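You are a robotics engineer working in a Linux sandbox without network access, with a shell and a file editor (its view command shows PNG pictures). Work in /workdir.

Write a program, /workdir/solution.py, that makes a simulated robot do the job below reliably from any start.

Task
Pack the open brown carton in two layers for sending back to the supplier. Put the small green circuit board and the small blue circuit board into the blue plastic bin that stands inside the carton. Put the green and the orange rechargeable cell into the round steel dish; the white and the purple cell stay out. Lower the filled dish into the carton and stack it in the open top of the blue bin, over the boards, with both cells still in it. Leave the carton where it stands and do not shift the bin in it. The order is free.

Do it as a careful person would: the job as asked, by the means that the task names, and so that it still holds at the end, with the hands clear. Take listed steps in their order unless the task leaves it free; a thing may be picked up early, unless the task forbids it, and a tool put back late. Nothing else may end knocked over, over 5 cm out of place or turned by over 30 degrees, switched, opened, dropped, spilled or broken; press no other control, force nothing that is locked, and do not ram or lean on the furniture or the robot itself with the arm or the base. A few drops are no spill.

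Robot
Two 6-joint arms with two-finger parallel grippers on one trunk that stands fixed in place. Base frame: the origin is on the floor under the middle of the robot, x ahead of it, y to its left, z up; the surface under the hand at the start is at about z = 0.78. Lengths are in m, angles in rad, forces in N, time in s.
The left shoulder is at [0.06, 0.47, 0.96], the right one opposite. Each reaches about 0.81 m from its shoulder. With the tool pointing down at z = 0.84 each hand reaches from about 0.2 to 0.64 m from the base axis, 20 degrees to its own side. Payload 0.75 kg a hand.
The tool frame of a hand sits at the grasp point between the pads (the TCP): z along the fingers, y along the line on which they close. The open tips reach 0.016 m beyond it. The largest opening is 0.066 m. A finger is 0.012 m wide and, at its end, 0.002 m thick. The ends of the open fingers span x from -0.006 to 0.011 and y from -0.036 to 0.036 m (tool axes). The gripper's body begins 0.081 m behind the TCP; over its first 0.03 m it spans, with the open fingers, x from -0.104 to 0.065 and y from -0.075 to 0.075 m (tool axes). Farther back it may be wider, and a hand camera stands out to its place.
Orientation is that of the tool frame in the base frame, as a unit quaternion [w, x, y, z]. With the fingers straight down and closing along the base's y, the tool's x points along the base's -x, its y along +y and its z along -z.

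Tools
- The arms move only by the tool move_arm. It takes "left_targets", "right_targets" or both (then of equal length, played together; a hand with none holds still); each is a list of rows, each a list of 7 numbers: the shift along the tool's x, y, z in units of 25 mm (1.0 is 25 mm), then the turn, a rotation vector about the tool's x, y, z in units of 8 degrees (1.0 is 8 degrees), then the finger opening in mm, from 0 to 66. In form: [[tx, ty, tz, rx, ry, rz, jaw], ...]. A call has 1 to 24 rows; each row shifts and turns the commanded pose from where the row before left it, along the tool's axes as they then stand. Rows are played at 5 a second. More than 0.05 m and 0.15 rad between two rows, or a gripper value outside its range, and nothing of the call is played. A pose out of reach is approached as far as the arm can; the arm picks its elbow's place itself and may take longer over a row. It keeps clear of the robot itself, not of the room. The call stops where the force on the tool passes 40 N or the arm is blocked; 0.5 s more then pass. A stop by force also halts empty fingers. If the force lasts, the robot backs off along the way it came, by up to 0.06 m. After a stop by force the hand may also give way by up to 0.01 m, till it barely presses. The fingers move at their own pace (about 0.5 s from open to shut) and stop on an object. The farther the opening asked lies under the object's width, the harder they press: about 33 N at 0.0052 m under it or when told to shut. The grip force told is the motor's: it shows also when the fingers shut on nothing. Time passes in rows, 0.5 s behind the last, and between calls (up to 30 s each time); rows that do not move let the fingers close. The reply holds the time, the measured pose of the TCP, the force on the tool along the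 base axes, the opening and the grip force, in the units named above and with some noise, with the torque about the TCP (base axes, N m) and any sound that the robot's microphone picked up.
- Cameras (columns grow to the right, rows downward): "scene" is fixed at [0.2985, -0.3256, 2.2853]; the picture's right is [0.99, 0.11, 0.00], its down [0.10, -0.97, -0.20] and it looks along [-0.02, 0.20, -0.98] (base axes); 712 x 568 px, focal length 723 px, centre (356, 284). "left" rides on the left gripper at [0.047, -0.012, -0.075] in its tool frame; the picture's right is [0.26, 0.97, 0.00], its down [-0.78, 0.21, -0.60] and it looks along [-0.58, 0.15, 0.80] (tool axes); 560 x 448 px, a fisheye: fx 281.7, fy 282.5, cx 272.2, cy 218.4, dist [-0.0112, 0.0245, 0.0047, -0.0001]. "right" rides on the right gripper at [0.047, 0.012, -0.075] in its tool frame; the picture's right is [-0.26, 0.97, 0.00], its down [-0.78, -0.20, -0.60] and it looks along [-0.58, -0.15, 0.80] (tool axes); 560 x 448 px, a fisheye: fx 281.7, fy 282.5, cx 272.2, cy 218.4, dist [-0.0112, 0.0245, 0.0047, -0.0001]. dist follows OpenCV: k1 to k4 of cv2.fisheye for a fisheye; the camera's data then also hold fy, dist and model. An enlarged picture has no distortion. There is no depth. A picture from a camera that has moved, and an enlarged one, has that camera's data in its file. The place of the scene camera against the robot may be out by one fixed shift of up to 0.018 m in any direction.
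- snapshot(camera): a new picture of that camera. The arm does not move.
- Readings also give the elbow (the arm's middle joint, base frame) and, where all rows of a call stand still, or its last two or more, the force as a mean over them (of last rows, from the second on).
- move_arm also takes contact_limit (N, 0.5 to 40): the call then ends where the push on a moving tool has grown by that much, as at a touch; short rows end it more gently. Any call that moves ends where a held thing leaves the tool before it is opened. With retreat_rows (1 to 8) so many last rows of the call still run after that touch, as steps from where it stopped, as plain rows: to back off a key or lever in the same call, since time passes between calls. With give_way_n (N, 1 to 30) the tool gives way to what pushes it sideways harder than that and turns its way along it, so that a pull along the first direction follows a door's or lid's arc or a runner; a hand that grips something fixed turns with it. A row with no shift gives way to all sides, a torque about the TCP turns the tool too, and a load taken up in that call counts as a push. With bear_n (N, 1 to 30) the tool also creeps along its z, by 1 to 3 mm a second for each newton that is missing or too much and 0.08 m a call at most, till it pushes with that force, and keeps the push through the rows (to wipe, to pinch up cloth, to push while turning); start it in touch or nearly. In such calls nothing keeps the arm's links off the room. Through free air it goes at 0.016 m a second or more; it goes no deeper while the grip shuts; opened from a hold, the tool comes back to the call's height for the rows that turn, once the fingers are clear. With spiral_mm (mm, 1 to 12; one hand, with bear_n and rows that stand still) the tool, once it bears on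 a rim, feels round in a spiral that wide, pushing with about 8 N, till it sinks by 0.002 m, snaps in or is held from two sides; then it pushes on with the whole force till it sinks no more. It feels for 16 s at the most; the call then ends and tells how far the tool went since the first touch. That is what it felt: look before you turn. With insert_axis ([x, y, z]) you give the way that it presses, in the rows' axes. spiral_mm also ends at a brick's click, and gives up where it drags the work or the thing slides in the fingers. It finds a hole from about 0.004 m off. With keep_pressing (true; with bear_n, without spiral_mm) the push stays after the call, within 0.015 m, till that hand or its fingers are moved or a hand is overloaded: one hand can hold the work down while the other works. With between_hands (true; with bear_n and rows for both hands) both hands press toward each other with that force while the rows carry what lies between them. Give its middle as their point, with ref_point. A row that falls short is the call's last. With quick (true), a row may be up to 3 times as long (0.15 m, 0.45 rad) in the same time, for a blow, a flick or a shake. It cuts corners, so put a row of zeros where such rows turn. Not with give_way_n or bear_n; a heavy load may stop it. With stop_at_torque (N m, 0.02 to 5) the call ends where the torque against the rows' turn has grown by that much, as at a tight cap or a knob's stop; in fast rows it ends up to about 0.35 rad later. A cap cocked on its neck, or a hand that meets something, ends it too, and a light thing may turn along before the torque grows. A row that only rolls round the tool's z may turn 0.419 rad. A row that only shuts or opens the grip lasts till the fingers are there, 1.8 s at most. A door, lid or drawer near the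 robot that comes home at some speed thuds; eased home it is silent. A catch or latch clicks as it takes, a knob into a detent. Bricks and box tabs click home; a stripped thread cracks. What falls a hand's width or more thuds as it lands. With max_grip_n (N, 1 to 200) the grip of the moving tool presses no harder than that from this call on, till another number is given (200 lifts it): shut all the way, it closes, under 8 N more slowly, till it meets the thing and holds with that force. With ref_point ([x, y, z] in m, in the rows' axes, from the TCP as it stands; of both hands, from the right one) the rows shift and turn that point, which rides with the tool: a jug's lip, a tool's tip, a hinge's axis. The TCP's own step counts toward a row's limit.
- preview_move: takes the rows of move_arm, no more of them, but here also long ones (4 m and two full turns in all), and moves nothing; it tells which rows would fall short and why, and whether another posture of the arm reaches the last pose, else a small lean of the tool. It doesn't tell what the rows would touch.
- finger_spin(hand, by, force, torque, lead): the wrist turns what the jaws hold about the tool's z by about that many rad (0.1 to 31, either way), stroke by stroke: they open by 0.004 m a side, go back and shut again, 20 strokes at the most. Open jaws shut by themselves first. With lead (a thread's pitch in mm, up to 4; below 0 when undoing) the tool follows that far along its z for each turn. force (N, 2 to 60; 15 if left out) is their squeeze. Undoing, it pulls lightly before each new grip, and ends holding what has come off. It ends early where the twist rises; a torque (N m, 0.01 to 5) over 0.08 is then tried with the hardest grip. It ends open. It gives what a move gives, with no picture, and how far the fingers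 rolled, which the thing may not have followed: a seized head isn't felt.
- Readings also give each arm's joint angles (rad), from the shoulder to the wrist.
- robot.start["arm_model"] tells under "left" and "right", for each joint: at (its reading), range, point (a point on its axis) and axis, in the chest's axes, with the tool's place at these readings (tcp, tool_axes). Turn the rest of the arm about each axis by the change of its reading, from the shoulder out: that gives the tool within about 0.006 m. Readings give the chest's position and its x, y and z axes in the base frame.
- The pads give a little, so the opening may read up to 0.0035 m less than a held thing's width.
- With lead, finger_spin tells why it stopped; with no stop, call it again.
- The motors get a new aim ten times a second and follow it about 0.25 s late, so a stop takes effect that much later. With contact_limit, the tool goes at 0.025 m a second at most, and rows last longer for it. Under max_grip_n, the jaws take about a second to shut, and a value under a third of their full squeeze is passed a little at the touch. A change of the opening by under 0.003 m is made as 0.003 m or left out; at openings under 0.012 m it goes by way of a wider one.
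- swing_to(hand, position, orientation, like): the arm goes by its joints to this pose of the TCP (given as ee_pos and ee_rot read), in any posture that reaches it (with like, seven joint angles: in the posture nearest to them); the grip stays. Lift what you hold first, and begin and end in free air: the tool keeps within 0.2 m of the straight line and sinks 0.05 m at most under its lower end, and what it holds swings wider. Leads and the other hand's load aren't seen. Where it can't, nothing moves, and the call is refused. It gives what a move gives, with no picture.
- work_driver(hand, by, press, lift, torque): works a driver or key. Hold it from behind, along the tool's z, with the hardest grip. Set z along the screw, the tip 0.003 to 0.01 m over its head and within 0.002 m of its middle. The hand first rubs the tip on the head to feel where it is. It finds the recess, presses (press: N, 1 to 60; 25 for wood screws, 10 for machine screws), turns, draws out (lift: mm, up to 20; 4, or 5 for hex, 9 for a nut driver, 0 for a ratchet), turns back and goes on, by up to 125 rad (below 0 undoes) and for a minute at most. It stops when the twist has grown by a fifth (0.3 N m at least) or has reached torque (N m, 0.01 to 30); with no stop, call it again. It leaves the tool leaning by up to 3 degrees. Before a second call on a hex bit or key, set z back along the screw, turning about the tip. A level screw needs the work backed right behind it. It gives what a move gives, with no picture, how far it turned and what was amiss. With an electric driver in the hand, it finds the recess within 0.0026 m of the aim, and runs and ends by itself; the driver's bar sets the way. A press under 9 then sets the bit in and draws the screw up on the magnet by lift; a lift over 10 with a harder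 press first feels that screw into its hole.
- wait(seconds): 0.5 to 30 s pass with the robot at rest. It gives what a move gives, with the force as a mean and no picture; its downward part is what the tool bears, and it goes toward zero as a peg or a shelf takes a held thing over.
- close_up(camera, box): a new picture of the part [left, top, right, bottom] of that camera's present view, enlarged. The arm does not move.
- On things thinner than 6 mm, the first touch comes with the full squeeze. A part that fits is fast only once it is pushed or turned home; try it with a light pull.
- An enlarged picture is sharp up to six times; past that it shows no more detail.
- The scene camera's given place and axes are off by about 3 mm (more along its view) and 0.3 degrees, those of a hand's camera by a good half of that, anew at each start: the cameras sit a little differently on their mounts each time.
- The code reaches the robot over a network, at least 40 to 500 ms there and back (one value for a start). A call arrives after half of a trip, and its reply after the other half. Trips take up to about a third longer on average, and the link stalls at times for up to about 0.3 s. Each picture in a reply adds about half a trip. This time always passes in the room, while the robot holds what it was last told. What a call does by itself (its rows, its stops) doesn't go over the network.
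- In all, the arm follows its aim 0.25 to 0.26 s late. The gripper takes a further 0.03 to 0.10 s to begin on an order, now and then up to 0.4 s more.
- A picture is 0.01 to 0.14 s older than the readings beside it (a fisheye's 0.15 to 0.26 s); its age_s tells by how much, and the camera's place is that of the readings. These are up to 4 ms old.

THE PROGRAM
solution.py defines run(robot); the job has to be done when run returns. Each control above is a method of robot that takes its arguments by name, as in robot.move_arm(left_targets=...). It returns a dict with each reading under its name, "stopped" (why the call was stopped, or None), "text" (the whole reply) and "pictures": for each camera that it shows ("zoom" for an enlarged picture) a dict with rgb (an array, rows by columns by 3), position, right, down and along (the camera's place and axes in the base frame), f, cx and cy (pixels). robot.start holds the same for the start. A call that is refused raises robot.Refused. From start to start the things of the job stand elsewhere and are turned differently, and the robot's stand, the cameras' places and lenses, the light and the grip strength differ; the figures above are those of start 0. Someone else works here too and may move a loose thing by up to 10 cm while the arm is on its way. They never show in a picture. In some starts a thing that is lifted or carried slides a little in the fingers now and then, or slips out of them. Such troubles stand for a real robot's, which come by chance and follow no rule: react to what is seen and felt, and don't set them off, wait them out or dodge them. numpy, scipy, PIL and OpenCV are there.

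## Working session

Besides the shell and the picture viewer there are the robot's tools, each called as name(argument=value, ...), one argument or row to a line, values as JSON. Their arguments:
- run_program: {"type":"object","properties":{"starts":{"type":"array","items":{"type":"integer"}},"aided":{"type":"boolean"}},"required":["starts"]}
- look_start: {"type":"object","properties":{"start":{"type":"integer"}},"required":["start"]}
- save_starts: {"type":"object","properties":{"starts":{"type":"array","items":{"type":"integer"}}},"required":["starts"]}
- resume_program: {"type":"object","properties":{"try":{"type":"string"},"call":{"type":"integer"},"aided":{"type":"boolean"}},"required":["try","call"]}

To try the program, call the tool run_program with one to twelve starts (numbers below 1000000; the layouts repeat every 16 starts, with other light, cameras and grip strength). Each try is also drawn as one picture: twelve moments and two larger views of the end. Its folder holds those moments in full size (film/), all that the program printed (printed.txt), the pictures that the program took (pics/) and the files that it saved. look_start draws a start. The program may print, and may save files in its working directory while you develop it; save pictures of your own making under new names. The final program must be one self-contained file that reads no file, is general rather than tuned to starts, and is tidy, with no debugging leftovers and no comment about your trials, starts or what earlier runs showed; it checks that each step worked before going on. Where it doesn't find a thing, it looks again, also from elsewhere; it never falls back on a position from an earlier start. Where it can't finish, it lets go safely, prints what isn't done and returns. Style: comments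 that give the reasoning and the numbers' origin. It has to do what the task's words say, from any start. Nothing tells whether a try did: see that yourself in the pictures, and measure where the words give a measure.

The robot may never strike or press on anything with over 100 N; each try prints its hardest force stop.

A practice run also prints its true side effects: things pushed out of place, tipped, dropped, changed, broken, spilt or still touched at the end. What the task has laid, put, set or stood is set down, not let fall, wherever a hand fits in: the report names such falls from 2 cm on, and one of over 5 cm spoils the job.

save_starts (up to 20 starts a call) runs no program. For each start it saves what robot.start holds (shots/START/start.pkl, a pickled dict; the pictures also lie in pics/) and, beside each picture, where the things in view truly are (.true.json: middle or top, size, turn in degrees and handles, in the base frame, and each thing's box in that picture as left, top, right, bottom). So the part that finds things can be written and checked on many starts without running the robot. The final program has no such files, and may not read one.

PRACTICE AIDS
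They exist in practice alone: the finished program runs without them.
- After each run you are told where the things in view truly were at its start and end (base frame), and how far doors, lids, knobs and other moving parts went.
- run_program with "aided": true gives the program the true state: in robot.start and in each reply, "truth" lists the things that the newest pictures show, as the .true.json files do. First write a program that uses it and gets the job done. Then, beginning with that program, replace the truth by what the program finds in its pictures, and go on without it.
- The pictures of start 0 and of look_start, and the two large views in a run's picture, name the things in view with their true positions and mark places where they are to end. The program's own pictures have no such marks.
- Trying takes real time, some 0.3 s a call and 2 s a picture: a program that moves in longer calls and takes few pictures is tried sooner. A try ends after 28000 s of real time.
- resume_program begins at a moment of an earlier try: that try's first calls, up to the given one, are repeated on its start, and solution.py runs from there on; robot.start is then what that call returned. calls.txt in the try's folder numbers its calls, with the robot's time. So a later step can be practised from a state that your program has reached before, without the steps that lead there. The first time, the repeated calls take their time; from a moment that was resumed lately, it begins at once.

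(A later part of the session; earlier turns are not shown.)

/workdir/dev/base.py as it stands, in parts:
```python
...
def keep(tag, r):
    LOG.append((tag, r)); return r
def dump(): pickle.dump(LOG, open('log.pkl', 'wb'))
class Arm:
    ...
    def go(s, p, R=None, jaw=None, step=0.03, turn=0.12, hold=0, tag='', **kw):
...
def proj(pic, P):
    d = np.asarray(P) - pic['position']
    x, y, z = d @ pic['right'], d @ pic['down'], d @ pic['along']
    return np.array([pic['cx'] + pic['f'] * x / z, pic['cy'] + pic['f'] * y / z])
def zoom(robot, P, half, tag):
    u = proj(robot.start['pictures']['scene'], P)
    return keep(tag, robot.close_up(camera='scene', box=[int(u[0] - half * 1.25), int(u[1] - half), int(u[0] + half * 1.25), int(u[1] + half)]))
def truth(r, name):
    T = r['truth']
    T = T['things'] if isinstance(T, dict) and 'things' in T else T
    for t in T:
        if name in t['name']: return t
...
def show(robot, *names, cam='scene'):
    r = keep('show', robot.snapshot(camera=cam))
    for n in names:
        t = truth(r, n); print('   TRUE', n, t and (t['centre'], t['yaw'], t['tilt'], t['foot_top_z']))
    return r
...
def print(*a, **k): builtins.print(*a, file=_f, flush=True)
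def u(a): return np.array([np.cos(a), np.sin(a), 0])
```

View /tmp/m1.png

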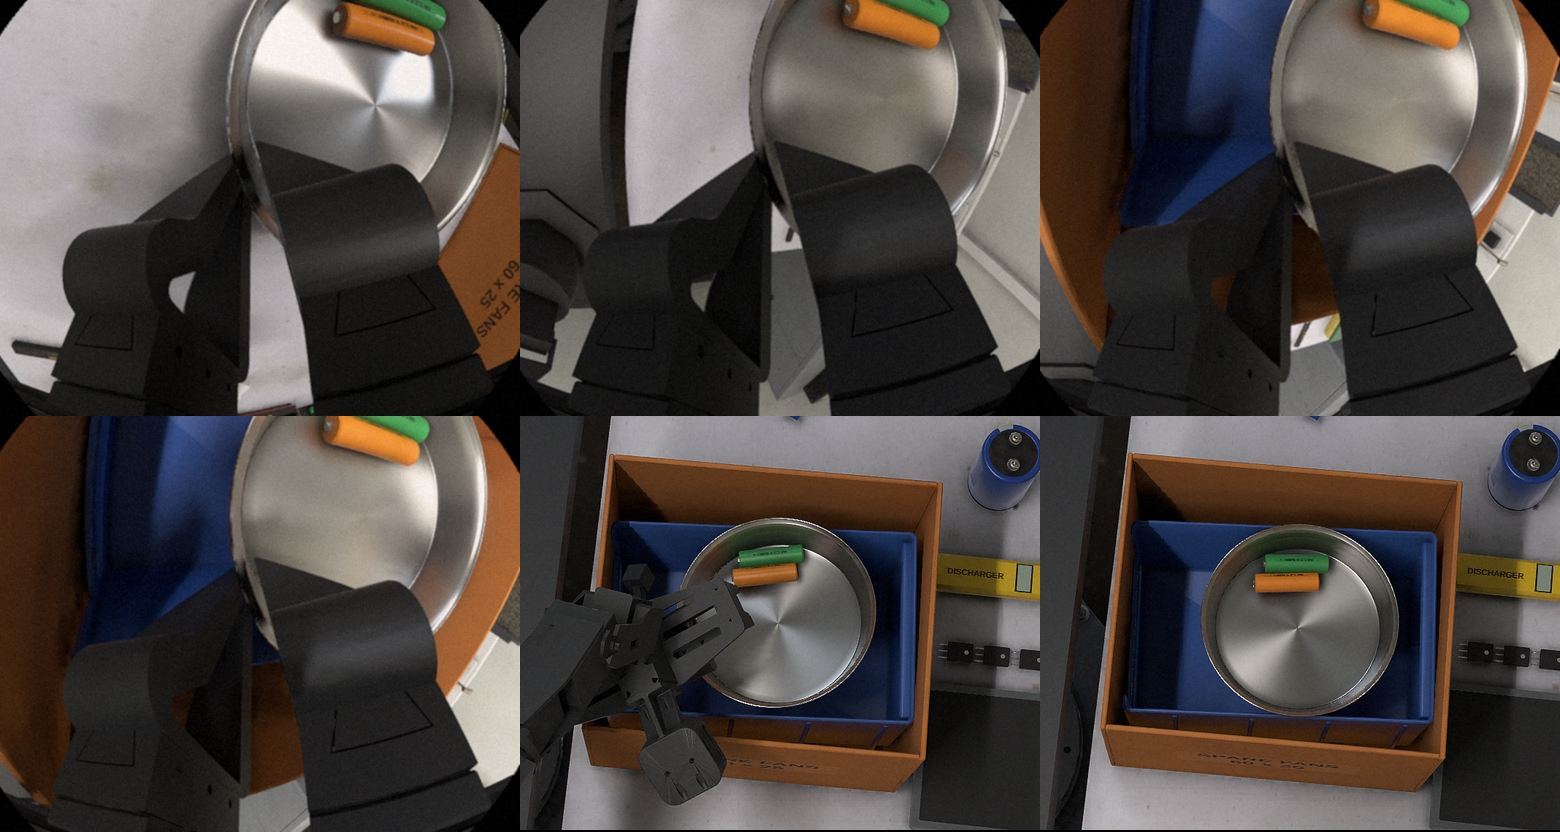

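```bash
cd /workdir; cat > dev/col.py <<'EOF'
import pickle,json,numpy as np,cv2
np.set_printoptions(precision=2,suppress=True,linewidth=170)
def gains(rgb):
    c=rgb.reshape(-1,3).astype('f4'); hi,lo=c.max(1),c.min(1)
    ok=(hi<250)&(hi-lo<0.25*hi)&(hi>60); c=c[ok]; c=c[c.sum(1)>=np.percentile(c.sum(1),60)]
    m=np.median(c/c.mean(1,keepdims=True),0); return 1/m, np.median(c)
S={}
for i in range(20):
    s=pickle.load(open(f'shots/{i}/start.pkl','rb'))
    for c in ['scene','left','right']:
        rgb=s['pictures'][c]['rgb']; g,w=gains(rgb); S.setdefault(('gain',c),[]).append([*g,w])
        im=np.clip(rgb*g,0,255).astype('f4'); hsv=cv2.cvtColor(im/255,cv2.COLOR_RGB2HSV)
        for t in json.load(open(f'shots/{i}/pics/000_{c}.true.json'))['things']:
            if 'box' not in t: continue
            H={'green re':(90,180),'burnt':(200,260),'orange':(5,50),'purple':(240,300),'open':(5,50),'repair':(200,260),'large':(200,260)}
            k=[k for k in H if t['name'].startswith(k)]
            if not k: continue
            l,tp,r,b=[max(0,v) for v in t['box']]; p=hsv[tp:b,l:r].reshape(-1,3); p=p[(p[:,0]>H[k[0]][0])&(p[:,0]<H[k[0]][1])&(p[:,1]>0.2)&(p[:,2]>0.12)]
            if len(p)>40: m=np.median(p,0); S.setdefault((t['name'][:14],c=='scene'),[]).append([*m,m[2]*255/w])
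for k,v in sorted(S.items(),key=str): v=np.array(v); print(k,len(v),v.min(0),np.median(v,0),v.max(0))
EOF
python3 dev/col.py
```

```text
('burnt blue rel', False) 30 [223.04   0.27   0.38   0.49] [225.01   0.59   0.54   0.67] [234.38   0.67   0.93   1.11]
('burnt blue rel', True) 20 [223.14   0.58   0.3    0.44] [224.31   0.65   0.43   0.59] [225.14   0.72   0.58   0.71]
('gain', 'left') 20 [  0.89   0.98   0.95 168.  ] [  0.99   1.01   1.   208.  ] [  1.05   1.03   1.11 228.  ]
('gain', 'right') 20 [  0.91   0.97   0.97 188.  ] [  0.98   1.     1.01 215.  ] [  1.04   1.02   1.11 229.  ]
('gain', 'scene') 20 [  0.94   1.     0.95 140.  ] [  0.99   1.01   1.   188.  ] [  1.04   1.03   1.06 213.  ]
('green recharge', False) 30 [124.97   0.36   0.37   0.51] [129.04   0.44   0.53   0.66] [134.56   0.5    0.76   1.  ]
('green recharge', True) 20 [122.22   0.38   0.22   0.39] [126.49   0.43   0.41   0.58] [130.23   0.47   0.58   0.7 ]
('green relay bo', False) 28 [133.25   0.37   0.28   0.35] [137.8    0.49   0.46   0.57] [143.45   0.57   0.66   0.78]
('green relay bo', True) 20 [124.48   0.23   0.26   0.35] [138.03   0.49   0.38   0.55] [144.07   0.6    0.5    0.62]
('large blue cap', False) 20 [224.85   0.45   0.32   0.41] [226.49   0.49   0.38   0.48] [229.08   0.53   0.5    0.59]
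('large blue cap', True) 20 [225.06   0.4    0.25   0.41] [226.38   0.43   0.36   0.51] [227.93   0.51   0.48   0.62]
('open carton', False) 40 [23.33  0.63  0.31  0.39] [25.4   0.68  0.43  0.54] [25.99  0.72  0.63  0.81]
('open carton', True) 20 [24.01  0.63  0.19  0.33] [25.23  0.68  0.31  0.41] [25.52  0.74  0.41  0.56]
('orange recharg', False) 31 [25.34  0.46  0.45  0.69] [27.63  0.61  0.8   0.95] [39.05  0.69  0.99  1.19]
('orange recharg', True) 20 [24.59  0.53  0.46  0.75] [26.69  0.64  0.66  0.94] [29.22  0.68  0.89  1.1 ]
('purple recharg', False) 9 [262.48   0.4    0.5    0.66] [264.25   0.44   0.66   0.75] [265.82   0.47   0.74   0.84]
('purple recharg', True) 8 [263.7    0.44   0.36   0.59] [264.79   0.46   0.46   0.64] [266.2    0.47   0.58   0.72]
('repair bin', False) 40 [220.65   0.56   0.28   0.37] [221.6    0.6    0.43   0.52] [223.47   0.67   0.62   0.78]
('repair bin', True) 20 [221.67   0.36   0.24   0.38] [222.98   0.47   0.36   0.5 ] [223.78   0.57   0.52   0.62]
```

```bash
mkdir -p /workdir/parts && cd /workdir && cat > parts/p1.py <<'EOF'
import itertools

import cv2
import numpy as np
from scipy.spatial import ConvexHull
from scipy.spatial.transform import Rotation

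DEG = np.pi / 180
UP = np.array([0.0, 0.0, 1.0])
DOWN = np.diag([-1.0, 1.0, -1.0])       # the tool's axes with the fingers straight down


# ---------------------------------------------------------------- poses (4 x 4 matrices)

def turn(vector):
    return Rotation.from_rotvec(np.array(vector, float)).as_matrix()


def turn_vector(matrix):
    return Rotation.from_matrix(matrix).as_rotvec()


def pose(position=(0, 0, 0), axes=None):
    out = np.eye(4)
    out[:3, 3] = position
    if axes is not None:
        out[:3, :3] = axes
    return out


def flat_pose(x, y, z, yaw):
    return pose((x, y, z), turn(UP * yaw))


def yaw_of(frame):
    return np.arctan2(frame[1, 0], frame[0, 0])


def place(frame, points):
    return np.asarray(points) @ frame[:3, :3].T + frame[:3, 3]


def inverse(frame):
    return pose(-frame[:3, :3].T @ frame[:3, 3], frame[:3, :3].T)


def nudged(frame, change):
    """The frame shifted by change[:3] and turned about its own origin by change[3:], in base axes."""
    return pose(frame[:3, 3] + change[:3], turn(change[3:]) @ frame[:3, :3])


def change_between(first, second):
    return np.r_[second[:3, 3] - first[:3, 3], turn_vector(second[:3, :3] @ first[:3, :3].T)]


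def unit(vector):
    return vector / (np.linalg.norm(vector, axis=-1, keepdims=True) + 1e-12)


def heading(angle):
    return np.array([np.cos(angle), np.sin(angle), 0.0])


def wrapped(angle):
    return (angle + np.pi) % (2 * np.pi) - np.pi


def corners(xs, ys, zs):
    return np.array(list(itertools.product(xs, ys, zs)), float)


def circle(radius, z, count):
    angles = np.arange(count) * 2 * np.pi / count
    return np.c_[radius * np.cos(angles), radius * np.sin(angles), np.full(count, z)]

EOF
cat > parts/p2.py <<'EOF'

# ---------------------------------------------------------------- the things
# Sizes in m, measured on enlarged pictures of the things. Each thing's origin is the middle
# of its foot; a cell's is its centre, with its axis along x.

CARTON = np.array([0.125, 0.105, 0.180])        # half length, half width, height
CARD = 0.004                                    # thickness of the carton's walls and floor
BIN = np.array([0.1175, 0.075, 0.125])          # half length and half width at the rim, height
BIN_TOP_INSIDE = np.array([0.105, 0.0715])      # free half sizes at the rim (a ledge takes some length)
BIN_FLOOR_INSIDE = np.array([0.107, 0.064])     # and at the floor: the walls slope
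BIN_FLOOR = 0.004
BOARD = np.array([0.045, 0.030, 0.007])         # half length, half width, height of its face on the spacers
RELAY = np.array([0.0222, 0.0116, 0.022])       # middle of the relay's top on the board
RELAY_HALF = np.array([0.0125, 0.0095])
CELL_HALF, CELL_RADIUS = 0.025, 0.007
DISH_RIM, DISH_HEIGHT = 0.075, 0.042            # radius and height of the rim
DISH_FLOOR_RADIUS, DISH_FLOOR = 0.0628, 0.014   # the floor stands this high on the dish's foot
DISH_FOOT_RADIUS = 0.045


class Solid:
    """A convex body: it hides what lies behind it, and its outline can be fitted to a picture."""

    def __init__(self, points):
        hull = ConvexHull(points)
        self.points, self.middle = points, points.mean(0)
        self.planes = np.unique(hull.equations.round(9), axis=0)
        edges = [(*np.intersect1d(hull.simplices[a], hull.simplices[b]), a, b)
                 for a, near in enumerate(hull.neighbors) for b in near
                 if a < b and hull.equations[a, :3] @ hull.equations[b, :3] < 0.9999]
        edges = np.array(edges)
        self.ends, self.faces = points[edges[:, :2]], hull.equations[edges[:, 2:]]

    def outline(self, eye):
        """The edges between a face that the eye sees and one that it doesn't."""
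        facing = self.faces[..., :3] @ eye + self.faces[..., 3] > 0
        return self.ends[facing[:, 0] != facing[:, 1]]

    def hides(self, eye, points, margin=0.0):
        """Whether the sight lines to the points pass through the body, grown by the margin."""
        height = self.planes[:, :3] @ eye + self.planes[:, 3] - margin
        rate = (points - eye) @ self.planes[:, :3].T
        crossing = -height / np.where(np.abs(rate) < 1e-12, 1e-12, rate)
        enter = np.where(rate < 0, crossing, 0.0).max(-1)
        leave = np.where(rate >= 0, crossing, 1.0).min(-1)
        return np.maximum(enter, 0) < np.minimum(leave, 1)


class Loop:
    """A closed flat curve, such as a rim."""

    def __init__(self, points):
        self.middle = points.mean(0)
        self.ends = np.stack([points, np.roll(points, -1, 0)], 1)

    def outline(self, eye):
        return self.ends


def box(half_x, half_y, low, high):
    return corners((-half_x, half_x), (-half_y, half_y), (low, high))


CARTON_BODY = Solid(box(*CARTON[:2], 0, CARTON[2]))
# The bin's open end is cut back a little, so only the straight part of its rim is fitted.
BIN_RIM = Loop(corners((-BIN[0], BIN[0]), (-BIN[1], BIN[1]), (BIN[2],))[[0, 1, 3, 2]])
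BOARD_PLATE = Solid(box(*BOARD[:2], BOARD[2] - 0.0016, BOARD[2]))
RELAY_BODY = Solid(box(*RELAY_HALF, BOARD[2], RELAY[2]) + [RELAY[0], RELAY[1], 0])
TERMINAL_BODY = Solid(corners((-0.017, 0.014), (-0.027, -0.020), (BOARD[2], 0.0175)))
CELL_BODY = Solid(np.vstack([circle(CELL_RADIUS, z, 16) for z in (-CELL_HALF, CELL_HALF)])[:, [2, 0, 1]])
DISH_RIM_LINE = Loop(circle(DISH_RIM - 0.0005, DISH_HEIGHT - 0.0005, 72))
DISH_FLOOR_LINE = Loop(circle(DISH_FLOOR_RADIUS, DISH_FLOOR + 0.001, 72))
DISH_BODY = Solid(np.vstack([circle(DISH_RIM, DISH_HEIGHT, 24), circle(DISH_FLOOR_RADIUS, DISH_FLOOR - 0.002, 24),
                             circle(DISH_FOOT_RADIUS, 0, 24)]))


# ---------------------------------------------------------------- the hand
# Tool axes, from enlarged side views of the gripper; they agree with the robot's description.

TIP = 0.016             # the fingertips reach this far beyond the TCP
PAD_X = 0.0035          # the middle of the pads lies this far off the TCP along the tool's x


def finger_points(opening, side):
    """Corners of one finger. It widens from 12 x 2 mm at the tip to 54 x 27 mm at its root."""
    sections = [(TIP, 0.006, 0.0, 0.002), (-0.030, 0.019, 0.003, 0.023),
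                (-0.052, 0.028, 0.005, 0.027), (-0.072, 0.022, 0.005, 0.027)]
    return np.vstack([corners((PAD_X - wide, PAD_X + wide), side * (opening / 2 + np.array([inner, outer])), (z,))
                      for z, wide, inner, outer in sections])


RAIL = corners((-0.018, 0.018), (-0.075, 0.075), (-0.072, -0.100))
RAIL_BACK = corners((-0.040, 0.032), (-0.045, 0.045), (-0.085, -0.105))
BLOCK = np.array([(x, y, z) for y in (-0.023, 0.023)         # the slanting block that stands out on the -x side
                  for x, z in ((-0.106, -0.094), (-0.117, -0.116), (-0.075, -0.136), (-0.064, -0.113))])
BRACKET = corners((-0.070, -0.030), (-0.020, 0.020), (-0.112, -0.135))
LENS = corners((0.020, 0.065), (-0.024, 0.024), (-0.070, -0.098))      # the hand camera, on the +x side
WRIST = corners((-0.042, 0.022), (-0.030, 0.030), (-0.100, -0.225))

EOF
cat > parts/p3.py <<'EOF'

# ---------------------------------------------------------------- pictures

# Per colour: the range of its hue in degrees, and a mix of red, green and blue that is high on it.
# The things' hues are 25 (carton, cell), 125 to 140 (cell, board) and 222 (bin, board); the purple
# cell's is 264.
COLOURS = {"orange": (14, 44, (1.0, 0.0, -1.0)), "green": (95, 175, (-0.6, 1.0, -0.4)),
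           "blue": (195, 245, (-0.7, -0.3, 1.0))}


def white_gains(rgb):
    """Gains that take out a camera's colour cast: the brightest greyish pixels are the white bench."""
    pixels = rgb.reshape(-1, 3).astype(np.float32)
    high, low = pixels.max(1), pixels.min(1)
    pixels = pixels[(high < 250) & (high > 40) & (high - low < 0.25 * high)]
    if len(pixels) < 1000:
        return np.ones(3, np.float32)
    pixels = pixels[pixels.sum(1) >= np.percentile(pixels.sum(1), 60)]
    return 1 / np.median(pixels / pixels.mean(1, keepdims=True), 0)


class View:
    """A picture with its camera. frame is where the camera is taken to be; a fit may correct it."""

    def __init__(self, picture, gains):
        axes = np.array([picture["right"], picture["down"], picture["along"]], float).T
        self.frame = pose(picture["position"], turn(turn_vector(axes)))
        self.focal = np.array([picture["f"], picture.get("fy", picture["f"])])
        self.centre = np.array([picture["cx"], picture["cy"]])
        self.dist = picture.get("dist") if picture.get("model") == "fisheye" else None
        self.rgb = cv2.GaussianBlur(picture["rgb"].astype(np.float32) * gains.astype(np.float32), (0, 0), 0.7)
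        self.size = np.array(self.rgb.shape[1::-1])
        self.hsv = cv2.cvtColor(self.rgb / 255, cv2.COLOR_RGB2HSV)
        self.blind = np.zeros(self.rgb.shape[:2], np.float32)      # 1 where the fingers are in the way

    def pixels(self, points, frame=None):
        local = place(inverse(self.frame if frame is None else frame), points)
        if self.dist is None:
            return self.centre + self.focal * local[..., :2] / np.maximum(local[..., 2:], 1e-3)
        off = np.linalg.norm(local[..., :2], axis=-1, keepdims=True) + 1e-12
        angle = np.minimum(np.arctan2(off, local[..., 2:]), 1.6)
        bent = angle * (1 + sum(k * angle ** (2 * i + 2) for i, k in enumerate(self.dist)))
        return self.centre + self.focal * local[..., :2] * bent / off

    def sample(self, image, pixels, outside=0.0):
        pixels = np.asarray(pixels, np.float32)
        if pixels.ndim == 2:
            return self.sample(image, pixels[:, None], outside)[:, 0]
        return cv2.remap(image, pixels[..., 0], pixels[..., 1], cv2.INTER_LINEAR, borderValue=(outside,) * 3)

    def cover(self, points, grow):
        """Mark the convex body with these corners as in the way."""
        dense = (points[:, None, None] + np.linspace(0, 1, 6)[:, None] * (points[None, :, None] - points[:, None, None]))
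        hull = cv2.convexHull(np.clip(self.pixels(dense.reshape(-1, 3)), -4000, 4000).astype(np.int32))
        cv2.fillConvexPoly(self.blind, hull, 1.0)
        cv2.polylines(self.blind, [hull], True, 1.0, max(1, int(2 * grow * self.focal[0])))

    def mask(self, colour, least=0.2):
        """1 where the picture has that colour. Dark pixels need more saturation: theirs is mostly grain."""
        low, high, _ = COLOURS[colour]
        hue, saturation, value = cv2.split(self.hsv)
        return ((hue > low) & (hue < high) & (saturation * value > least * value + 0.012)).astype(np.float32)


class Part:
    """An outline to be fitted: a shape, its colour (None: any sharp line), and a test for what is in sight."""

    def __init__(self, shape, colour, in_sight=None):
        self.shape, self.colour, self.in_sight = shape, colour, in_sight


def outline_samples(view, camera, part, frame):
    """Points about 7 pixels apart on the part's outline, their pixels and the outward normals there."""
    eye = place(inverse(frame), camera[:3, 3])
    ends = part.shape.outline(eye)
    along = ends[:, 1] - ends[:, 0]
    lengths = np.linalg.norm(along, axis=1)
    spacing = 7 * max(np.linalg.norm(eye - part.shape.middle), 0.05) / view.focal[0]
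    marks = np.arange(spacing / 2, lengths.sum(), max(spacing, lengths.sum() / 300))
    edge = np.searchsorted(np.cumsum(lengths), marks)
    points = ends[edge, 1] - unit(along[edge]) * (np.cumsum(lengths)[edge] - marks)[:, None]
    world = place(frame, points)
    pixels = view.pixels(world, camera)
    tangent = unit(view.pixels(place(frame, points + 1e-4 * unit(along[edge])), camera) - pixels)
    normals = tangent[:, ::-1] * [1, -1]
    inward = view.pixels(place(frame, points + 1e-4 * unit(part.shape.middle - points)), camera) - pixels
    normals *= -np.sign((normals * inward).sum(1, keepdims=True))
    seen = (pixels > 3).all(1) & (pixels < view.size - 4).all(1) & (view.sample(view.blind, pixels, 1.0) < 0.01)
    if part.in_sight is not None:
        seen &= part.in_sight(camera[:3, 3], world, frame)
    return points[seen], pixels[seen], normals[seen]


def edge_offsets(view, colour, pixels, normals, reach):
    """How far out along each normal the picture has its edge, in pixels; NaN where it has none."""
    steps = np.arange(-reach - 4, reach + 5)
    lines = pixels[:, None] + steps[:, None] * normals[:, None]
    sideways = normals[:, None, ::-1] * [1, -1]
    rgb = sum(view.sample(view.rgb, lines + s * sideways) for s in (-1.5, 0, 1.5)) / 3
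    free = view.sample(view.blind, lines, 1.0) < 0.01
    count = 2 * reach + 1

    def at(values, shift):
        return values[:, 4 + shift:4 + shift + count]

    if colour is None:
        # Polished steel has no colour of its own: take the steepest change of brightness, of either sign.
        level = np.log(rgb.mean(-1) + 20)
        slope = np.abs(np.gradient(level, axis=1))
        strength = (at(slope, -1) + at(slope, 0) + at(slope, 1)) / 3
        usable = strength > 0.025
        strength = np.sqrt(strength)
    else:
        level = rgb @ np.array(COLOURS[colour][2], np.float32)
        inside = view.sample(view.mask(colour, 0.12), lines)
        strength = np.maximum(at(level, -1) - at(level, 1), 0)
        usable = (at(inside, -3) + at(inside, -2) > 1.2) & (strength > 2.5) & (
            at(level, 3) + at(level, 4) < 0.5 * (at(level, -3) + at(level, -2)))
    usable &= at(free, -4) & at(free, 4)
    score = strength * usable * np.exp(-0.5 * (np.arange(-reach, reach + 1) / (0.8 * reach)) ** 2)
    rows, best = np.arange(len(pixels)), np.clip(score.argmax(1), 1, count - 2)
    before, peak, after = (strength[rows, best + s] for s in (-1, 0, 1))
    fine = np.clip(0.5 * (before - after) / np.minimum(before - 2 * peak + after, -1e-6), -1, 1)
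    return np.where(score.max(1) > 0, best - reach + fine, np.nan)


class Fit:
    """Fit outlines to a picture.

    build(x) gives the camera's frame and one frame a part; x has the mean 0 and the given spread
    (standard deviations or a covariance) beforehand. The edges are sought first as far off as
    `reach` (an angle), then ever nearer. Afterwards x, cov, camera and frames hold the result, and
    for each part `shown` the number of outline points in sight and `found` the share with an edge.
    """

    def __init__(self, view, parts, build, spread, reach, start=None):
        spread = np.asarray(spread, float)
        prior = np.linalg.inv(spread) if spread.ndim == 2 else np.diag(spread ** -2)
        x = np.zeros(len(prior)) if start is None else np.array(start, float)
        widest = max(reach * view.focal[0], 4)
        self.cov = np.linalg.inv(prior)
        for pixels in [widest] + [max(widest * 0.6 ** i, 4) for i in range(int(np.log(widest / 4) / 0.51) + 3)]:
            marks = self._marks(view, parts, build(x), int(pixels))
            weights = np.concatenate([mark[3] for mark in marks])
            if len(weights) == 0:
                break
            misses = self._misses(view, marks, build(x))
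            rates = np.array([self._misses(view, marks, build(x + 1e-5 * step)) - misses
                              for step in np.eye(len(x))]).T / 1e-5
            move = np.zeros(len(x))
            for scale in (0.6, 0.4, 0.3, 0.25):     # edges of other things count less and less
                robust = weights / (1 + ((misses + rates @ move) / (scale * pixels)) ** 2) ** 2
                self.cov = np.linalg.inv(prior + rates.T @ (rates * robust[:, None]))
                move = -self.cov @ (prior @ x + rates.T @ (robust * misses))
            x = x + move
        self.x, (self.camera, self.frames) = x, build(x)
        self.shown, self.found = [], []
        for part, frame in zip(parts, self.frames):
            _, pixels, normals = outline_samples(view, self.camera, part, frame)
            close = np.abs(edge_offsets(view, part.colour, pixels, normals, 4)) < 2 if len(pixels) else [False]
            self.shown.append(len(pixels))
            self.found.append(float(np.mean(close)))

    @staticmethod
    def _marks(view, parts, built, reach):
        camera, frames = built
        marks = []
        for part, frame in zip(parts, frames):
            points, pixels, normals = outline_samples(view, camera, part, frame)
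            offsets = edge_offsets(view, part.colour, pixels, normals, reach) if len(points) else np.zeros(0)
            has = np.isfinite(offsets)
            # An edge is good to 0.7 pixels and a shape to 0.4 mm. Neighbours err alike, so a part
            # counts as 20 separate readings at the most.
            distance = np.linalg.norm(place(frame, points[has]) - camera[:3, 3], axis=1)
            weights = min(1, 20 / max(has.sum(), 1)) / (0.7 ** 2 + (0.0004 * view.focal[0] / distance) ** 2)
            marks.append((points[has], pixels[has] + offsets[has, None] * normals[has], normals[has], weights))
        return marks

    @staticmethod
    def _misses(view, marks, built):
        camera, frames = built
        return np.concatenate([((view.pixels(place(frame, points), camera) - edges) * normals).sum(1)
                               for (points, edges, normals, _), frame in zip(marks, frames)])


def through_opening(eye, points, frame, z, inside):
    """Whether the sight lines to points below a rim, z above the frame, pass it where inside(x, y) holds."""
    eye, points = place(inverse(frame), eye), place(inverse(frame), points)
    share = np.clip((z - points[..., 2:]) / np.maximum(eye[2] - points[..., 2:], 1e-6), 0, 1)
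    crossing = points + share * (eye - points)
    return inside(crossing[..., 0], crossing[..., 1])


def seen_in_carton(eye, points, carton):
    return through_opening(eye, points, carton, CARTON[2],
                           lambda x, y: (np.abs(x) < CARTON[0] - CARD - 0.002) & (np.abs(y) < CARTON[1] - CARD - 0.002))


def seen_in_dish(eye, points, dish):
    return through_opening(eye, points, dish, DISH_HEIGHT, lambda x, y: np.hypot(x, y) < DISH_RIM - 0.003)


def hidden_by(bodies, eye, points, margin=0.002):
    """Whether any of the (solid, frame) pairs stands between the eye and each point."""
    hidden = np.zeros(points.shape[:-1], bool)
    for solid, frame in bodies:
        back = inverse(frame)
        hidden |= solid.hides(place(back, eye), place(back, points), margin)
    return hidden

EOF
cat > dev/e5.py <<'EOF'
def run(robot):
    keep('start', robot.start)
    L, R = Arm(robot, 'left'), Arm(robot, 'right')
    rng = np.random.default_rng(int(robot.start['left_ee_pos'][1] * 1e4))
    try:
        L.go([0.25, 0.56, 1.08], DOWN); R.go([0.25, -0.56, 1.08], DOWN)
        r = show(robot); cy = truth(r, 'carton')['centre'][1]
        zoom(robot, [0.34, cy, 0.9], 100, 'zbin')
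        for A, sg in ((L, 1), (R, -1)):
            S = np.array([0.06, 0.47 * sg, 0.96]); yaw0 = 0; n = 0
            while n < 22:
                over = n >= 12
                if over: p = np.array([rng.uniform(0.27, 0.42), cy + sg * rng.uniform(-0.02, 0.1), rng.uniform(1.0, 1.04)])
                else: p = np.array([rng.uniform(0.27, 0.44), cy + sg * rng.uniform(0.25, 0.36), rng.uniform(0.88, 0.96)])
                hd = np.arctan2(*(p - S)[1::-1]); yaw = hd + rng.uniform(-2.5, 2.5)
                lean = u(rng.uniform(0, 6.3)) * rng.uniform(0, 0.4) * (n % 2)
                P = pose(yaw, lean); W = p - 0.2 * P[:, 2]; dist = np.linalg.norm(W - S)
                if dist > 0.585 or np.hypot(*(W - S)[:2]) < 0.23: continue
                if not over and (p + P @ [-0.12, 0, -0.1])[1] * sg < cy * sg + 0.14: continue
                if n == 12: A.go([A.p[0], A.p[1], 1.04])
                k = int(abs(yaw - yaw0) / 1.5) + 1; p0 = A.p.copy()
                for j in range(1, k + 1):
                    q = p0 + (p - p0) * j / k
                    if j < k: q[2] = max(q[2], 1.0)
                    if j == 1 and not over: A.go([p0[0], p0[1], max(p0[2], 1.0)], step=0.045)
                    if j == k and not over: A.go([q[0], q[1], 1.0], pose(yaw, lean), step=0.045, turn=0.145)
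                    A.go(q, pose(yaw0 + (yaw - yaw0) * j / k, lean * (j == k)), hold=2 * (j == k), step=0.045, turn=0.145, tag='at' if j == k else '')
                yaw0 = yaw; n += 1
                keep('pic ' + A.side, robot.snapshot(camera=A.side))
            A.go([A.p[0], cy + sg * 0.25, 1.06], pose(yaw0 / 2)); A.go([0.25, 0.56 * sg, 1.08], DOWN)
    finally:
        dump()
EOF
cat dev/base.py dev/e5.py > solution.py
```

```text
(no output)
```

run_program(
  starts=[2,5,13],
  aided=true,
)

```text
start 2: the program crashed; ended at 8 s after 3 calls; force stops 0; side effects: none; picture: runs/006_start2/film.png
truly, at the start (base frame, m): green relay board middle [0.255, 0.315, 0.791], turned -40.0 degrees; repair bin middle [0.34, -0.001, 0.846], turned -86.0 degrees; burnt blue relay board middle [0.437, 0.321, 0.791], turned 167.0 degrees; green rechargeable cell middle [0.457, -0.245, 0.787], turned -64.0 degrees; screw dish top [0.27, -0.335, 0.794], turned 16.0 degrees; orange rechargeable cell middle [0.441, -0.401, 0.787], turned -179.0 degrees; steel parts dish middle [0.27, -0.335, 0.801], turned 16.0 degrees; open carton middle [0.34, 0.0, 0.87], turned -3.0 degrees; power transistor middle [0.507, 0.02, 0.782], turned -90.0 degrees; large blue capacitor middle [0.53, 0.17, 0.822], turned -90.0 degrees; yellow capacitor discharger middle [0.541, 0.085, 0.788], turned -90.0 degrees; fresh carbon filter cassette middle [0.55, -0.07, 0.787], turned -90.0 degrees; power transistor middle [0.537, 0.02, 0.782], turned -90.0 degrees; power transistor middle [0.567, 0.02, 0.782], turned -90.0 degrees; white rechargeable cell middle [0.58, -0.29, 0.787], turned -90.0 degrees; purple rechargeable cell middle [0.58, -0.33, 0.787], turned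 -90.0 degrees
truly, at the end (base frame, m): green relay board middle [0.255, 0.315, 0.791], turned -40.0 degrees; repair bin middle [0.34, -0.001, 0.846], turned -86.0 degrees; burnt blue relay board middle [0.437, 0.321, 0.791], turned 167.0 degrees; green rechargeable cell middle [0.457, -0.245, 0.787], turned -64.0 degrees; screw dish top [0.27, -0.335, 0.794], turned 16.0 degrees; orange rechargeable cell middle [0.441, -0.401, 0.787], turned -179.0 degrees; steel parts dish middle [0.27, -0.335, 0.801], turned 16.0 degrees; red probe lead middle [0.337, 0.684, 0.787]; black probe lead middle [0.36, 0.711, 0.79]; flux brush middle [0.495, -0.453, 0.784], turned -90.0 degrees; soldering iron stand middle [0.575, 0.49, 0.808], turned -90.0 degrees; multimeter dial middle [0.443, 0.86, 0.812], turned to 0.0 degrees (shut 0.0, open 120.0); long-nose pliers middle [0.324, 0.891, 0.786], turned -90.0 degrees
truly, parts that move: multimeter dial turns from 0 (shut) to 120 (open) degrees: 0 at the start, 0 to 0 on the way, 0 at the end
Traceback (most recent call last):
  File "solution.py", line 92, in run
    r = show(robot); cy = truth(r, 'carton')['centre'][1]
                          ~~~~~~~~~~~~~~~~~~^^^^^^^^^^
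TypeError: 'NoneType' object is not subscriptable

start 5: the program crashed; ended at 8 s after 3 calls; force stops 0; side effects: none; picture: runs/006_start5/film.png
truly, at the start (base frame, m): green relay board middle [0.278, 0.4, 0.791], turned -101.0 degrees; repair bin middle [0.34, 0.049, 0.846], turned -86.0 degrees; burnt blue relay board middle [0.441, 0.394, 0.791], turned 42.0 degrees; green rechargeable cell middle [0.399, -0.202, 0.787], turned 10.0 degrees; screw dish top [0.264, -0.28, 0.794], turned -177.0 degrees; orange rechargeable cell middle [0.384, -0.131, 0.787], turned 97.0 degrees; steel parts dish middle [0.264, -0.28, 0.801], turned -177.0 degrees; open carton middle [0.34, 0.05, 0.87], turned -3.0 degrees; large blue capacitor middle [0.53, 0.22, 0.822], turned -90.0 degrees; yellow capacitor discharger middle [0.541, 0.135, 0.788], turned -90.0 degrees; power transistor middle [0.506, 0.07, 0.782], turned -90.0 degrees; power transistor middle [0.536, 0.07, 0.782], turned -90.0 degrees; fresh carbon filter cassette middle [0.55, -0.02, 0.787], turned -90.0 degrees; power transistor middle [0.566, 0.07, 0.782], turned -90.0 degrees
truly, at the end (base frame, m): green relay board middle [0.278, 0.4, 0.791], turned -101.0 degrees; repair bin middle [0.34, 0.049, 0.846], turned -86.0 degrees; burnt blue relay board middle [0.441, 0.394, 0.791], turned 42.0 degrees; green rechargeable cell middle [0.399, -0.202, 0.787], turned 10.0 degrees; screw dish top [0.264, -0.28, 0.794], turned -177.0 degrees; orange rechargeable cell middle [0.384, -0.131, 0.787], turned 97.0 degrees; steel parts dish middle [0.264, -0.28, 0.801], turned -177.0 degrees; red probe lead middle [0.337, 0.734, 0.787]; black probe lead middle [0.36, 0.761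, 0.79]; flux brush middle [0.495, -0.403, 0.784], turned -90.0 degrees; soldering iron stand middle [0.575, 0.54, 0.808], turned -90.0 degrees
Traceback (most recent call last):
  File "solution.py", line 92, in run
    r = show(robot); cy = truth(r, 'carton')['centre'][1]
                          ~~~~~~~~~~~~~~~~~~^^^^^^^^^^
TypeError: 'NoneType' object is not subscriptable

start 13: the program crashed; ended at 9 s after 3 calls; force stops 0; side effects: none; picture: runs/006_start13/film.png
truly, at the start (base frame, m): green relay board middle [0.264, 0.406, 0.791], turned -95.0 degrees; repair bin middle [0.34, 0.099, 0.846], turned -86.0 degrees; burnt blue relay board middle [0.408, 0.402, 0.791], turned -112.0 degrees; green rechargeable cell middle [0.428, -0.039, 0.787], turned -95.0 degrees; screw dish top [0.328, -0.231, 0.794], turned 89.0 degrees; orange rechargeable cell middle [0.455, -0.253, 0.787], turned -110.0 degrees; steel parts dish middle [0.328, -0.231, 0.801], turned 89.0 degrees; open carton middle [0.34, 0.1, 0.87], turned -3.0 degrees; large blue capacitor middle [0.53, 0.27, 0.822], turned -90.0 degrees; power transistor middle [0.506, 0.12, 0.782], turned -90.0 degrees; yellow capacitor discharger middle [0.541, 0.185, 0.788], turned -90.0 degrees; power transistor middle [0.536, 0.12, 0.782], turned -90.0 degrees; power transistor middle [0.566, 0.12, 0.782], turned -90.0 degrees; fresh carbon filter cassette middle [0.55, 0.03, 0.787], turned -90.0 degrees
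truly, at the end (base frame, m): green relay board middle [0.264, 0.406, 0.791], turned -95.0 degrees; repair bin middle [0.34, 0.099, 0.846], turned -86.0 degrees; burnt blue relay board middle [0.408, 0.402, 0.791], turned -112.0 degrees; green rechargeable cell middle [0.428, -0.039, 0.787], turned -95.0 degrees; screw dish top [0.328, -0.231, 0.794], turned 89.0 degrees; orange rechargeable cell middle [0.455, -0.253, 0.787], turned -110.0 degrees; steel parts dish middle [0.328, -0.231, 0.801], turned 89.0 degrees; red probe lead middle [0.337, 0.784, 0.787]; black probe lead middle [0.36, 0.811, 0.79]; soldering iron stand middle [0.575, 0.59, 0.808], turned -90.0 degrees; flux brush middle [0.495, -0.353, 0.784], turned -90.0 degrees; soldering iron middle [0.586, 0.59, 0.823], turned -90.0 degrees
Traceback (most recent call last):
  File "solution.py", line 92, in run
    r = show(robot); cy = truth(r, 'carton')['centre'][1]
                          ~~~~~~~~~~~~~~~~~~^^^^^^^^^^
TypeError: 'NoneType' object is not subscriptable
```

```bash
cd /workdir; sed -i "s/cy = truth(r, 'carton')/cy = truth(robot.start, 'repair bin')/" dev/e5.py; cat dev/base.py dev/e5.py > solution.py
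```

```text
(no output)
```

run_program(
  starts=[2,5,13],
  aided=true,
)

```text
start 2: the program ran to its end; ended at 294 s after 182 calls; force stops 0; side effects: none; picture: runs/007_start2/film.png
truly, at the start (base frame, m): green relay board middle [0.255, 0.315, 0.791], turned -40.0 degrees; repair bin middle [0.34, -0.001, 0.846], turned -86.0 degrees; burnt blue relay board middle [0.437, 0.321, 0.791], turned 167.0 degrees; green rechargeable cell middle [0.457, -0.245, 0.787], turned -64.0 degrees; screw dish top [0.27, -0.335, 0.794], turned 16.0 degrees; orange rechargeable cell middle [0.441, -0.401, 0.787], turned -179.0 degrees; steel parts dish middle [0.27, -0.335, 0.801], turned 16.0 degrees; open carton middle [0.34, 0.0, 0.87], turned -3.0 degrees; power transistor middle [0.507, 0.02, 0.782], turned -90.0 degrees; large blue capacitor middle [0.53, 0.17, 0.822], turned -90.0 degrees; yellow capacitor discharger middle [0.541, 0.085, 0.788], turned -90.0 degrees; fresh carbon filter cassette middle [0.55, -0.07, 0.787], turned -90.0 degrees; power transistor middle [0.537, 0.02, 0.782], turned -90.0 degrees; power transistor middle [0.567, 0.02, 0.782], turned -90.0 degrees; white rechargeable cell middle [0.58, -0.29, 0.787], turned -90.0 degrees; purple rechargeable cell middle [0.58, -0.33, 0.787], turned -90.0 degrees
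truly, at the end (base frame, m): green relay board middle [0.255, 0.315, 0.791], turned -40.0 degrees; repair bin middle [0.34, -0.001, 0.846], turned -86.0 degrees; burnt blue relay board middle [0.437, 0.321, 0.791], turned 167.0 degrees; green rechargeable cell middle [0.457, -0.245, 0.787], turned -64.0 degrees; screw dish top [0.27, -0.335, 0.794], turned 16.0 degrees; orange rechargeable cell middle [0.441, -0.401, 0.787], turned -179.0 degrees; steel parts dish middle [0.27, -0.335, 0.801], turned 16.0 degrees; red probe lead middle [0.337, 0.684, 0.787]; black probe lead middle [0.36, 0.711, 0.79]; flux brush middle [0.495, -0.453, 0.784], turned -90.0 degrees; soldering iron stand middle [0.575, 0.49, 0.808], turned -90.0 degrees; red test probe middle [0.569, 0.695, 0.785], turned -90.0 degrees; multimeter dial middle [0.443, 0.86, 0.812], turned to 0.0 degrees (shut 0.0, open 120.0); long-nose pliers middle [0.324, 0.891, 0.786], turned -90.0 degrees
truly, parts that move: multimeter dial turns from 0 (shut) to 120 (open) degrees: 0 at the start, 0 to 0 on the way, 0 at the end; test fan rotor turns from 0 (shut) to 360 (open) degrees: 0 at the start, 0 to 0 on the way, 0 at the end; power supply switch slides from 0 (shut) to 12 (open) mm: -0 at the start, -0 to -0 on the way, -0 at the end; soldering temperature dial turns from 0 (shut) to 180 (open) degrees: 0 at the start, 0 to 0 on the way, 0 at the end; voltage dial turns from 0 (shut) to 180 (open) degrees: 0 at the start, 0 to 0 on the way, 0 at the end; charger spring contact slides from 0 (shut) to 4 (open) mm: -0 at the start, -0 to -0 on the way, -0 at the end

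start 5: the program ran to its end; ended at 279 s after 166 calls; force stops 0; side effects: none; picture: runs/007_start5/film.png
truly, at the start (base frame, m): green relay board middle [0.278, 0.4, 0.791], turned -101.0 degrees; repair bin middle [0.34, 0.049, 0.846], turned -86.0 degrees; burnt blue relay board middle [0.441, 0.394, 0.791], turned 42.0 degrees; green rechargeable cell middle [0.399, -0.202, 0.787], turned 10.0 degrees; screw dish top [0.264, -0.28, 0.794], turned -177.0 degrees; orange rechargeable cell middle [0.384, -0.131, 0.787], turned 97.0 degrees; steel parts dish middle [0.264, -0.28, 0.801], turned -177.0 degrees; open carton middle [0.34, 0.05, 0.87], turned -3.0 degrees; large blue capacitor middle [0.53, 0.22, 0.822], turned -90.0 degrees; yellow capacitor discharger middle [0.541, 0.135, 0.788], turned -90.0 degrees; power transistor middle [0.506, 0.07, 0.782], turned -90.0 degrees; power transistor middle [0.536, 0.07, 0.782], turned -90.0 degrees; fresh carbon filter cassette middle [0.55, -0.02, 0.787], turned -90.0 degrees; power transistor middle [0.566, 0.07, 0.782], turned -90.0 degrees
truly, at the end (base frame, m): green relay board middle [0.278, 0.4, 0.791], turned -101.0 degrees; repair bin middle [0.34, 0.049, 0.846], turned -86.0 degrees; burnt blue relay board middle [0.441, 0.394, 0.791], turned 42.0 degrees; green rechargeable cell middle [0.399, -0.202, 0.787], turned 10.0 degrees; screw dish top [0.264, -0.28, 0.794], turned -177.0 degrees; orange rechargeable cell middle [0.384, -0.131, 0.787], turned 97.0 degrees; steel parts dish middle [0.264, -0.28, 0.801], turned -177.0 degrees; red probe lead middle [0.337, 0.734, 0.787]; black probe lead middle [0.36, 0.761, 0.79]; flux brush middle [0.495, -0.403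, 0.784], turned -90.0 degrees; soldering iron stand middle [0.575, 0.54, 0.808], turned -90.0 degrees
truly, parts that move: test fan rotor turns from 0 (shut) to 360 (open) degrees: 0 at the start, 0 to 0 on the way, 0 at the end; soldering temperature dial turns from 0 (shut) to 180 (open) degrees: 0 at the start, 0 to 0 on the way, 0 at the end; preheater dial turns from 0 (shut) to 140 (open) degrees: 0 at the start, 0 to 0 on the way, 0 at the end; charger spring contact slides from 0 (shut) to 4 (open) mm: -0 at the start, -0 to -0 on the way, -0 at the end

start 13: the program ran to its end; ended at 307 s after 174 calls; force stops 0; side effects: none; picture: runs/007_start13/film.png
truly, at the start (base frame, m): green relay board middle [0.264, 0.406, 0.791], turned -95.0 degrees; repair bin middle [0.34, 0.099, 0.846], turned -86.0 degrees; burnt blue relay board middle [0.408, 0.402, 0.791], turned -112.0 degrees; green rechargeable cell middle [0.428, -0.039, 0.787], turned -95.0 degrees; screw dish top [0.328, -0.231, 0.794], turned 89.0 degrees; orange rechargeable cell middle [0.455, -0.253, 0.787], turned -110.0 degrees; steel parts dish middle [0.328, -0.231, 0.801], turned 89.0 degrees; open carton middle [0.34, 0.1, 0.87], turned -3.0 degrees; large blue capacitor middle [0.53, 0.27, 0.822], turned -90.0 degrees; power transistor middle [0.506, 0.12, 0.782], turned -90.0 degrees; yellow capacitor discharger middle [0.541, 0.185, 0.788], turned -90.0 degrees; power transistor middle [0.536, 0.12, 0.782], turned -90.0 degrees; power transistor middle [0.566, 0.12, 0.782], turned -90.0 degrees; fresh carbon filter cassette middle [0.55, 0.03, 0.787], turned -90.0 degrees
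truly, at the end (base frame, m): green relay board middle [0.264, 0.406, 0.791], turned -95.0 degrees; repair bin middle [0.34, 0.099, 0.846], turned -86.0 degrees; burnt blue relay board middle [0.408, 0.402, 0.791], turned -112.0 degrees; green rechargeable cell middle [0.428, -0.039, 0.787], turned -95.0 degrees; screw dish top [0.354, -0.187, 0.794], turned 89.0 degrees; orange rechargeable cell middle [0.455, -0.253, 0.787], turned -110.0 degrees; steel parts dish middle [0.354, -0.187, 0.801], turned 89.0 degrees; red probe lead middle [0.337, 0.784, 0.787]; black probe lead middle [0.36, 0.811, 0.79]; soldering iron stand middle [0.575, 0.59, 0.808], turned -90.0 degrees; flux brush middle [0.495, -0.353, 0.784], turned -90.0 degrees
truly, parts that move: test fan rotor turns from 0 (shut) to 360 (open) degrees: 0 at the start, 0 to 0 on the way, 0 at the end; power supply switch slides from 0 (shut) to 12 (open) mm: -0 at the start, -0 to -0 on the way, -0 at the end; preheater dial turns from 0 (shut) to 140 (open) degrees: 0 at the start, 0 to 0 on the way, 0 at the end; charger spring contact slides from 0 (shut) to 4 (open) mm: -0 at the start, -0 to -0 on the way, -0 at the end
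```

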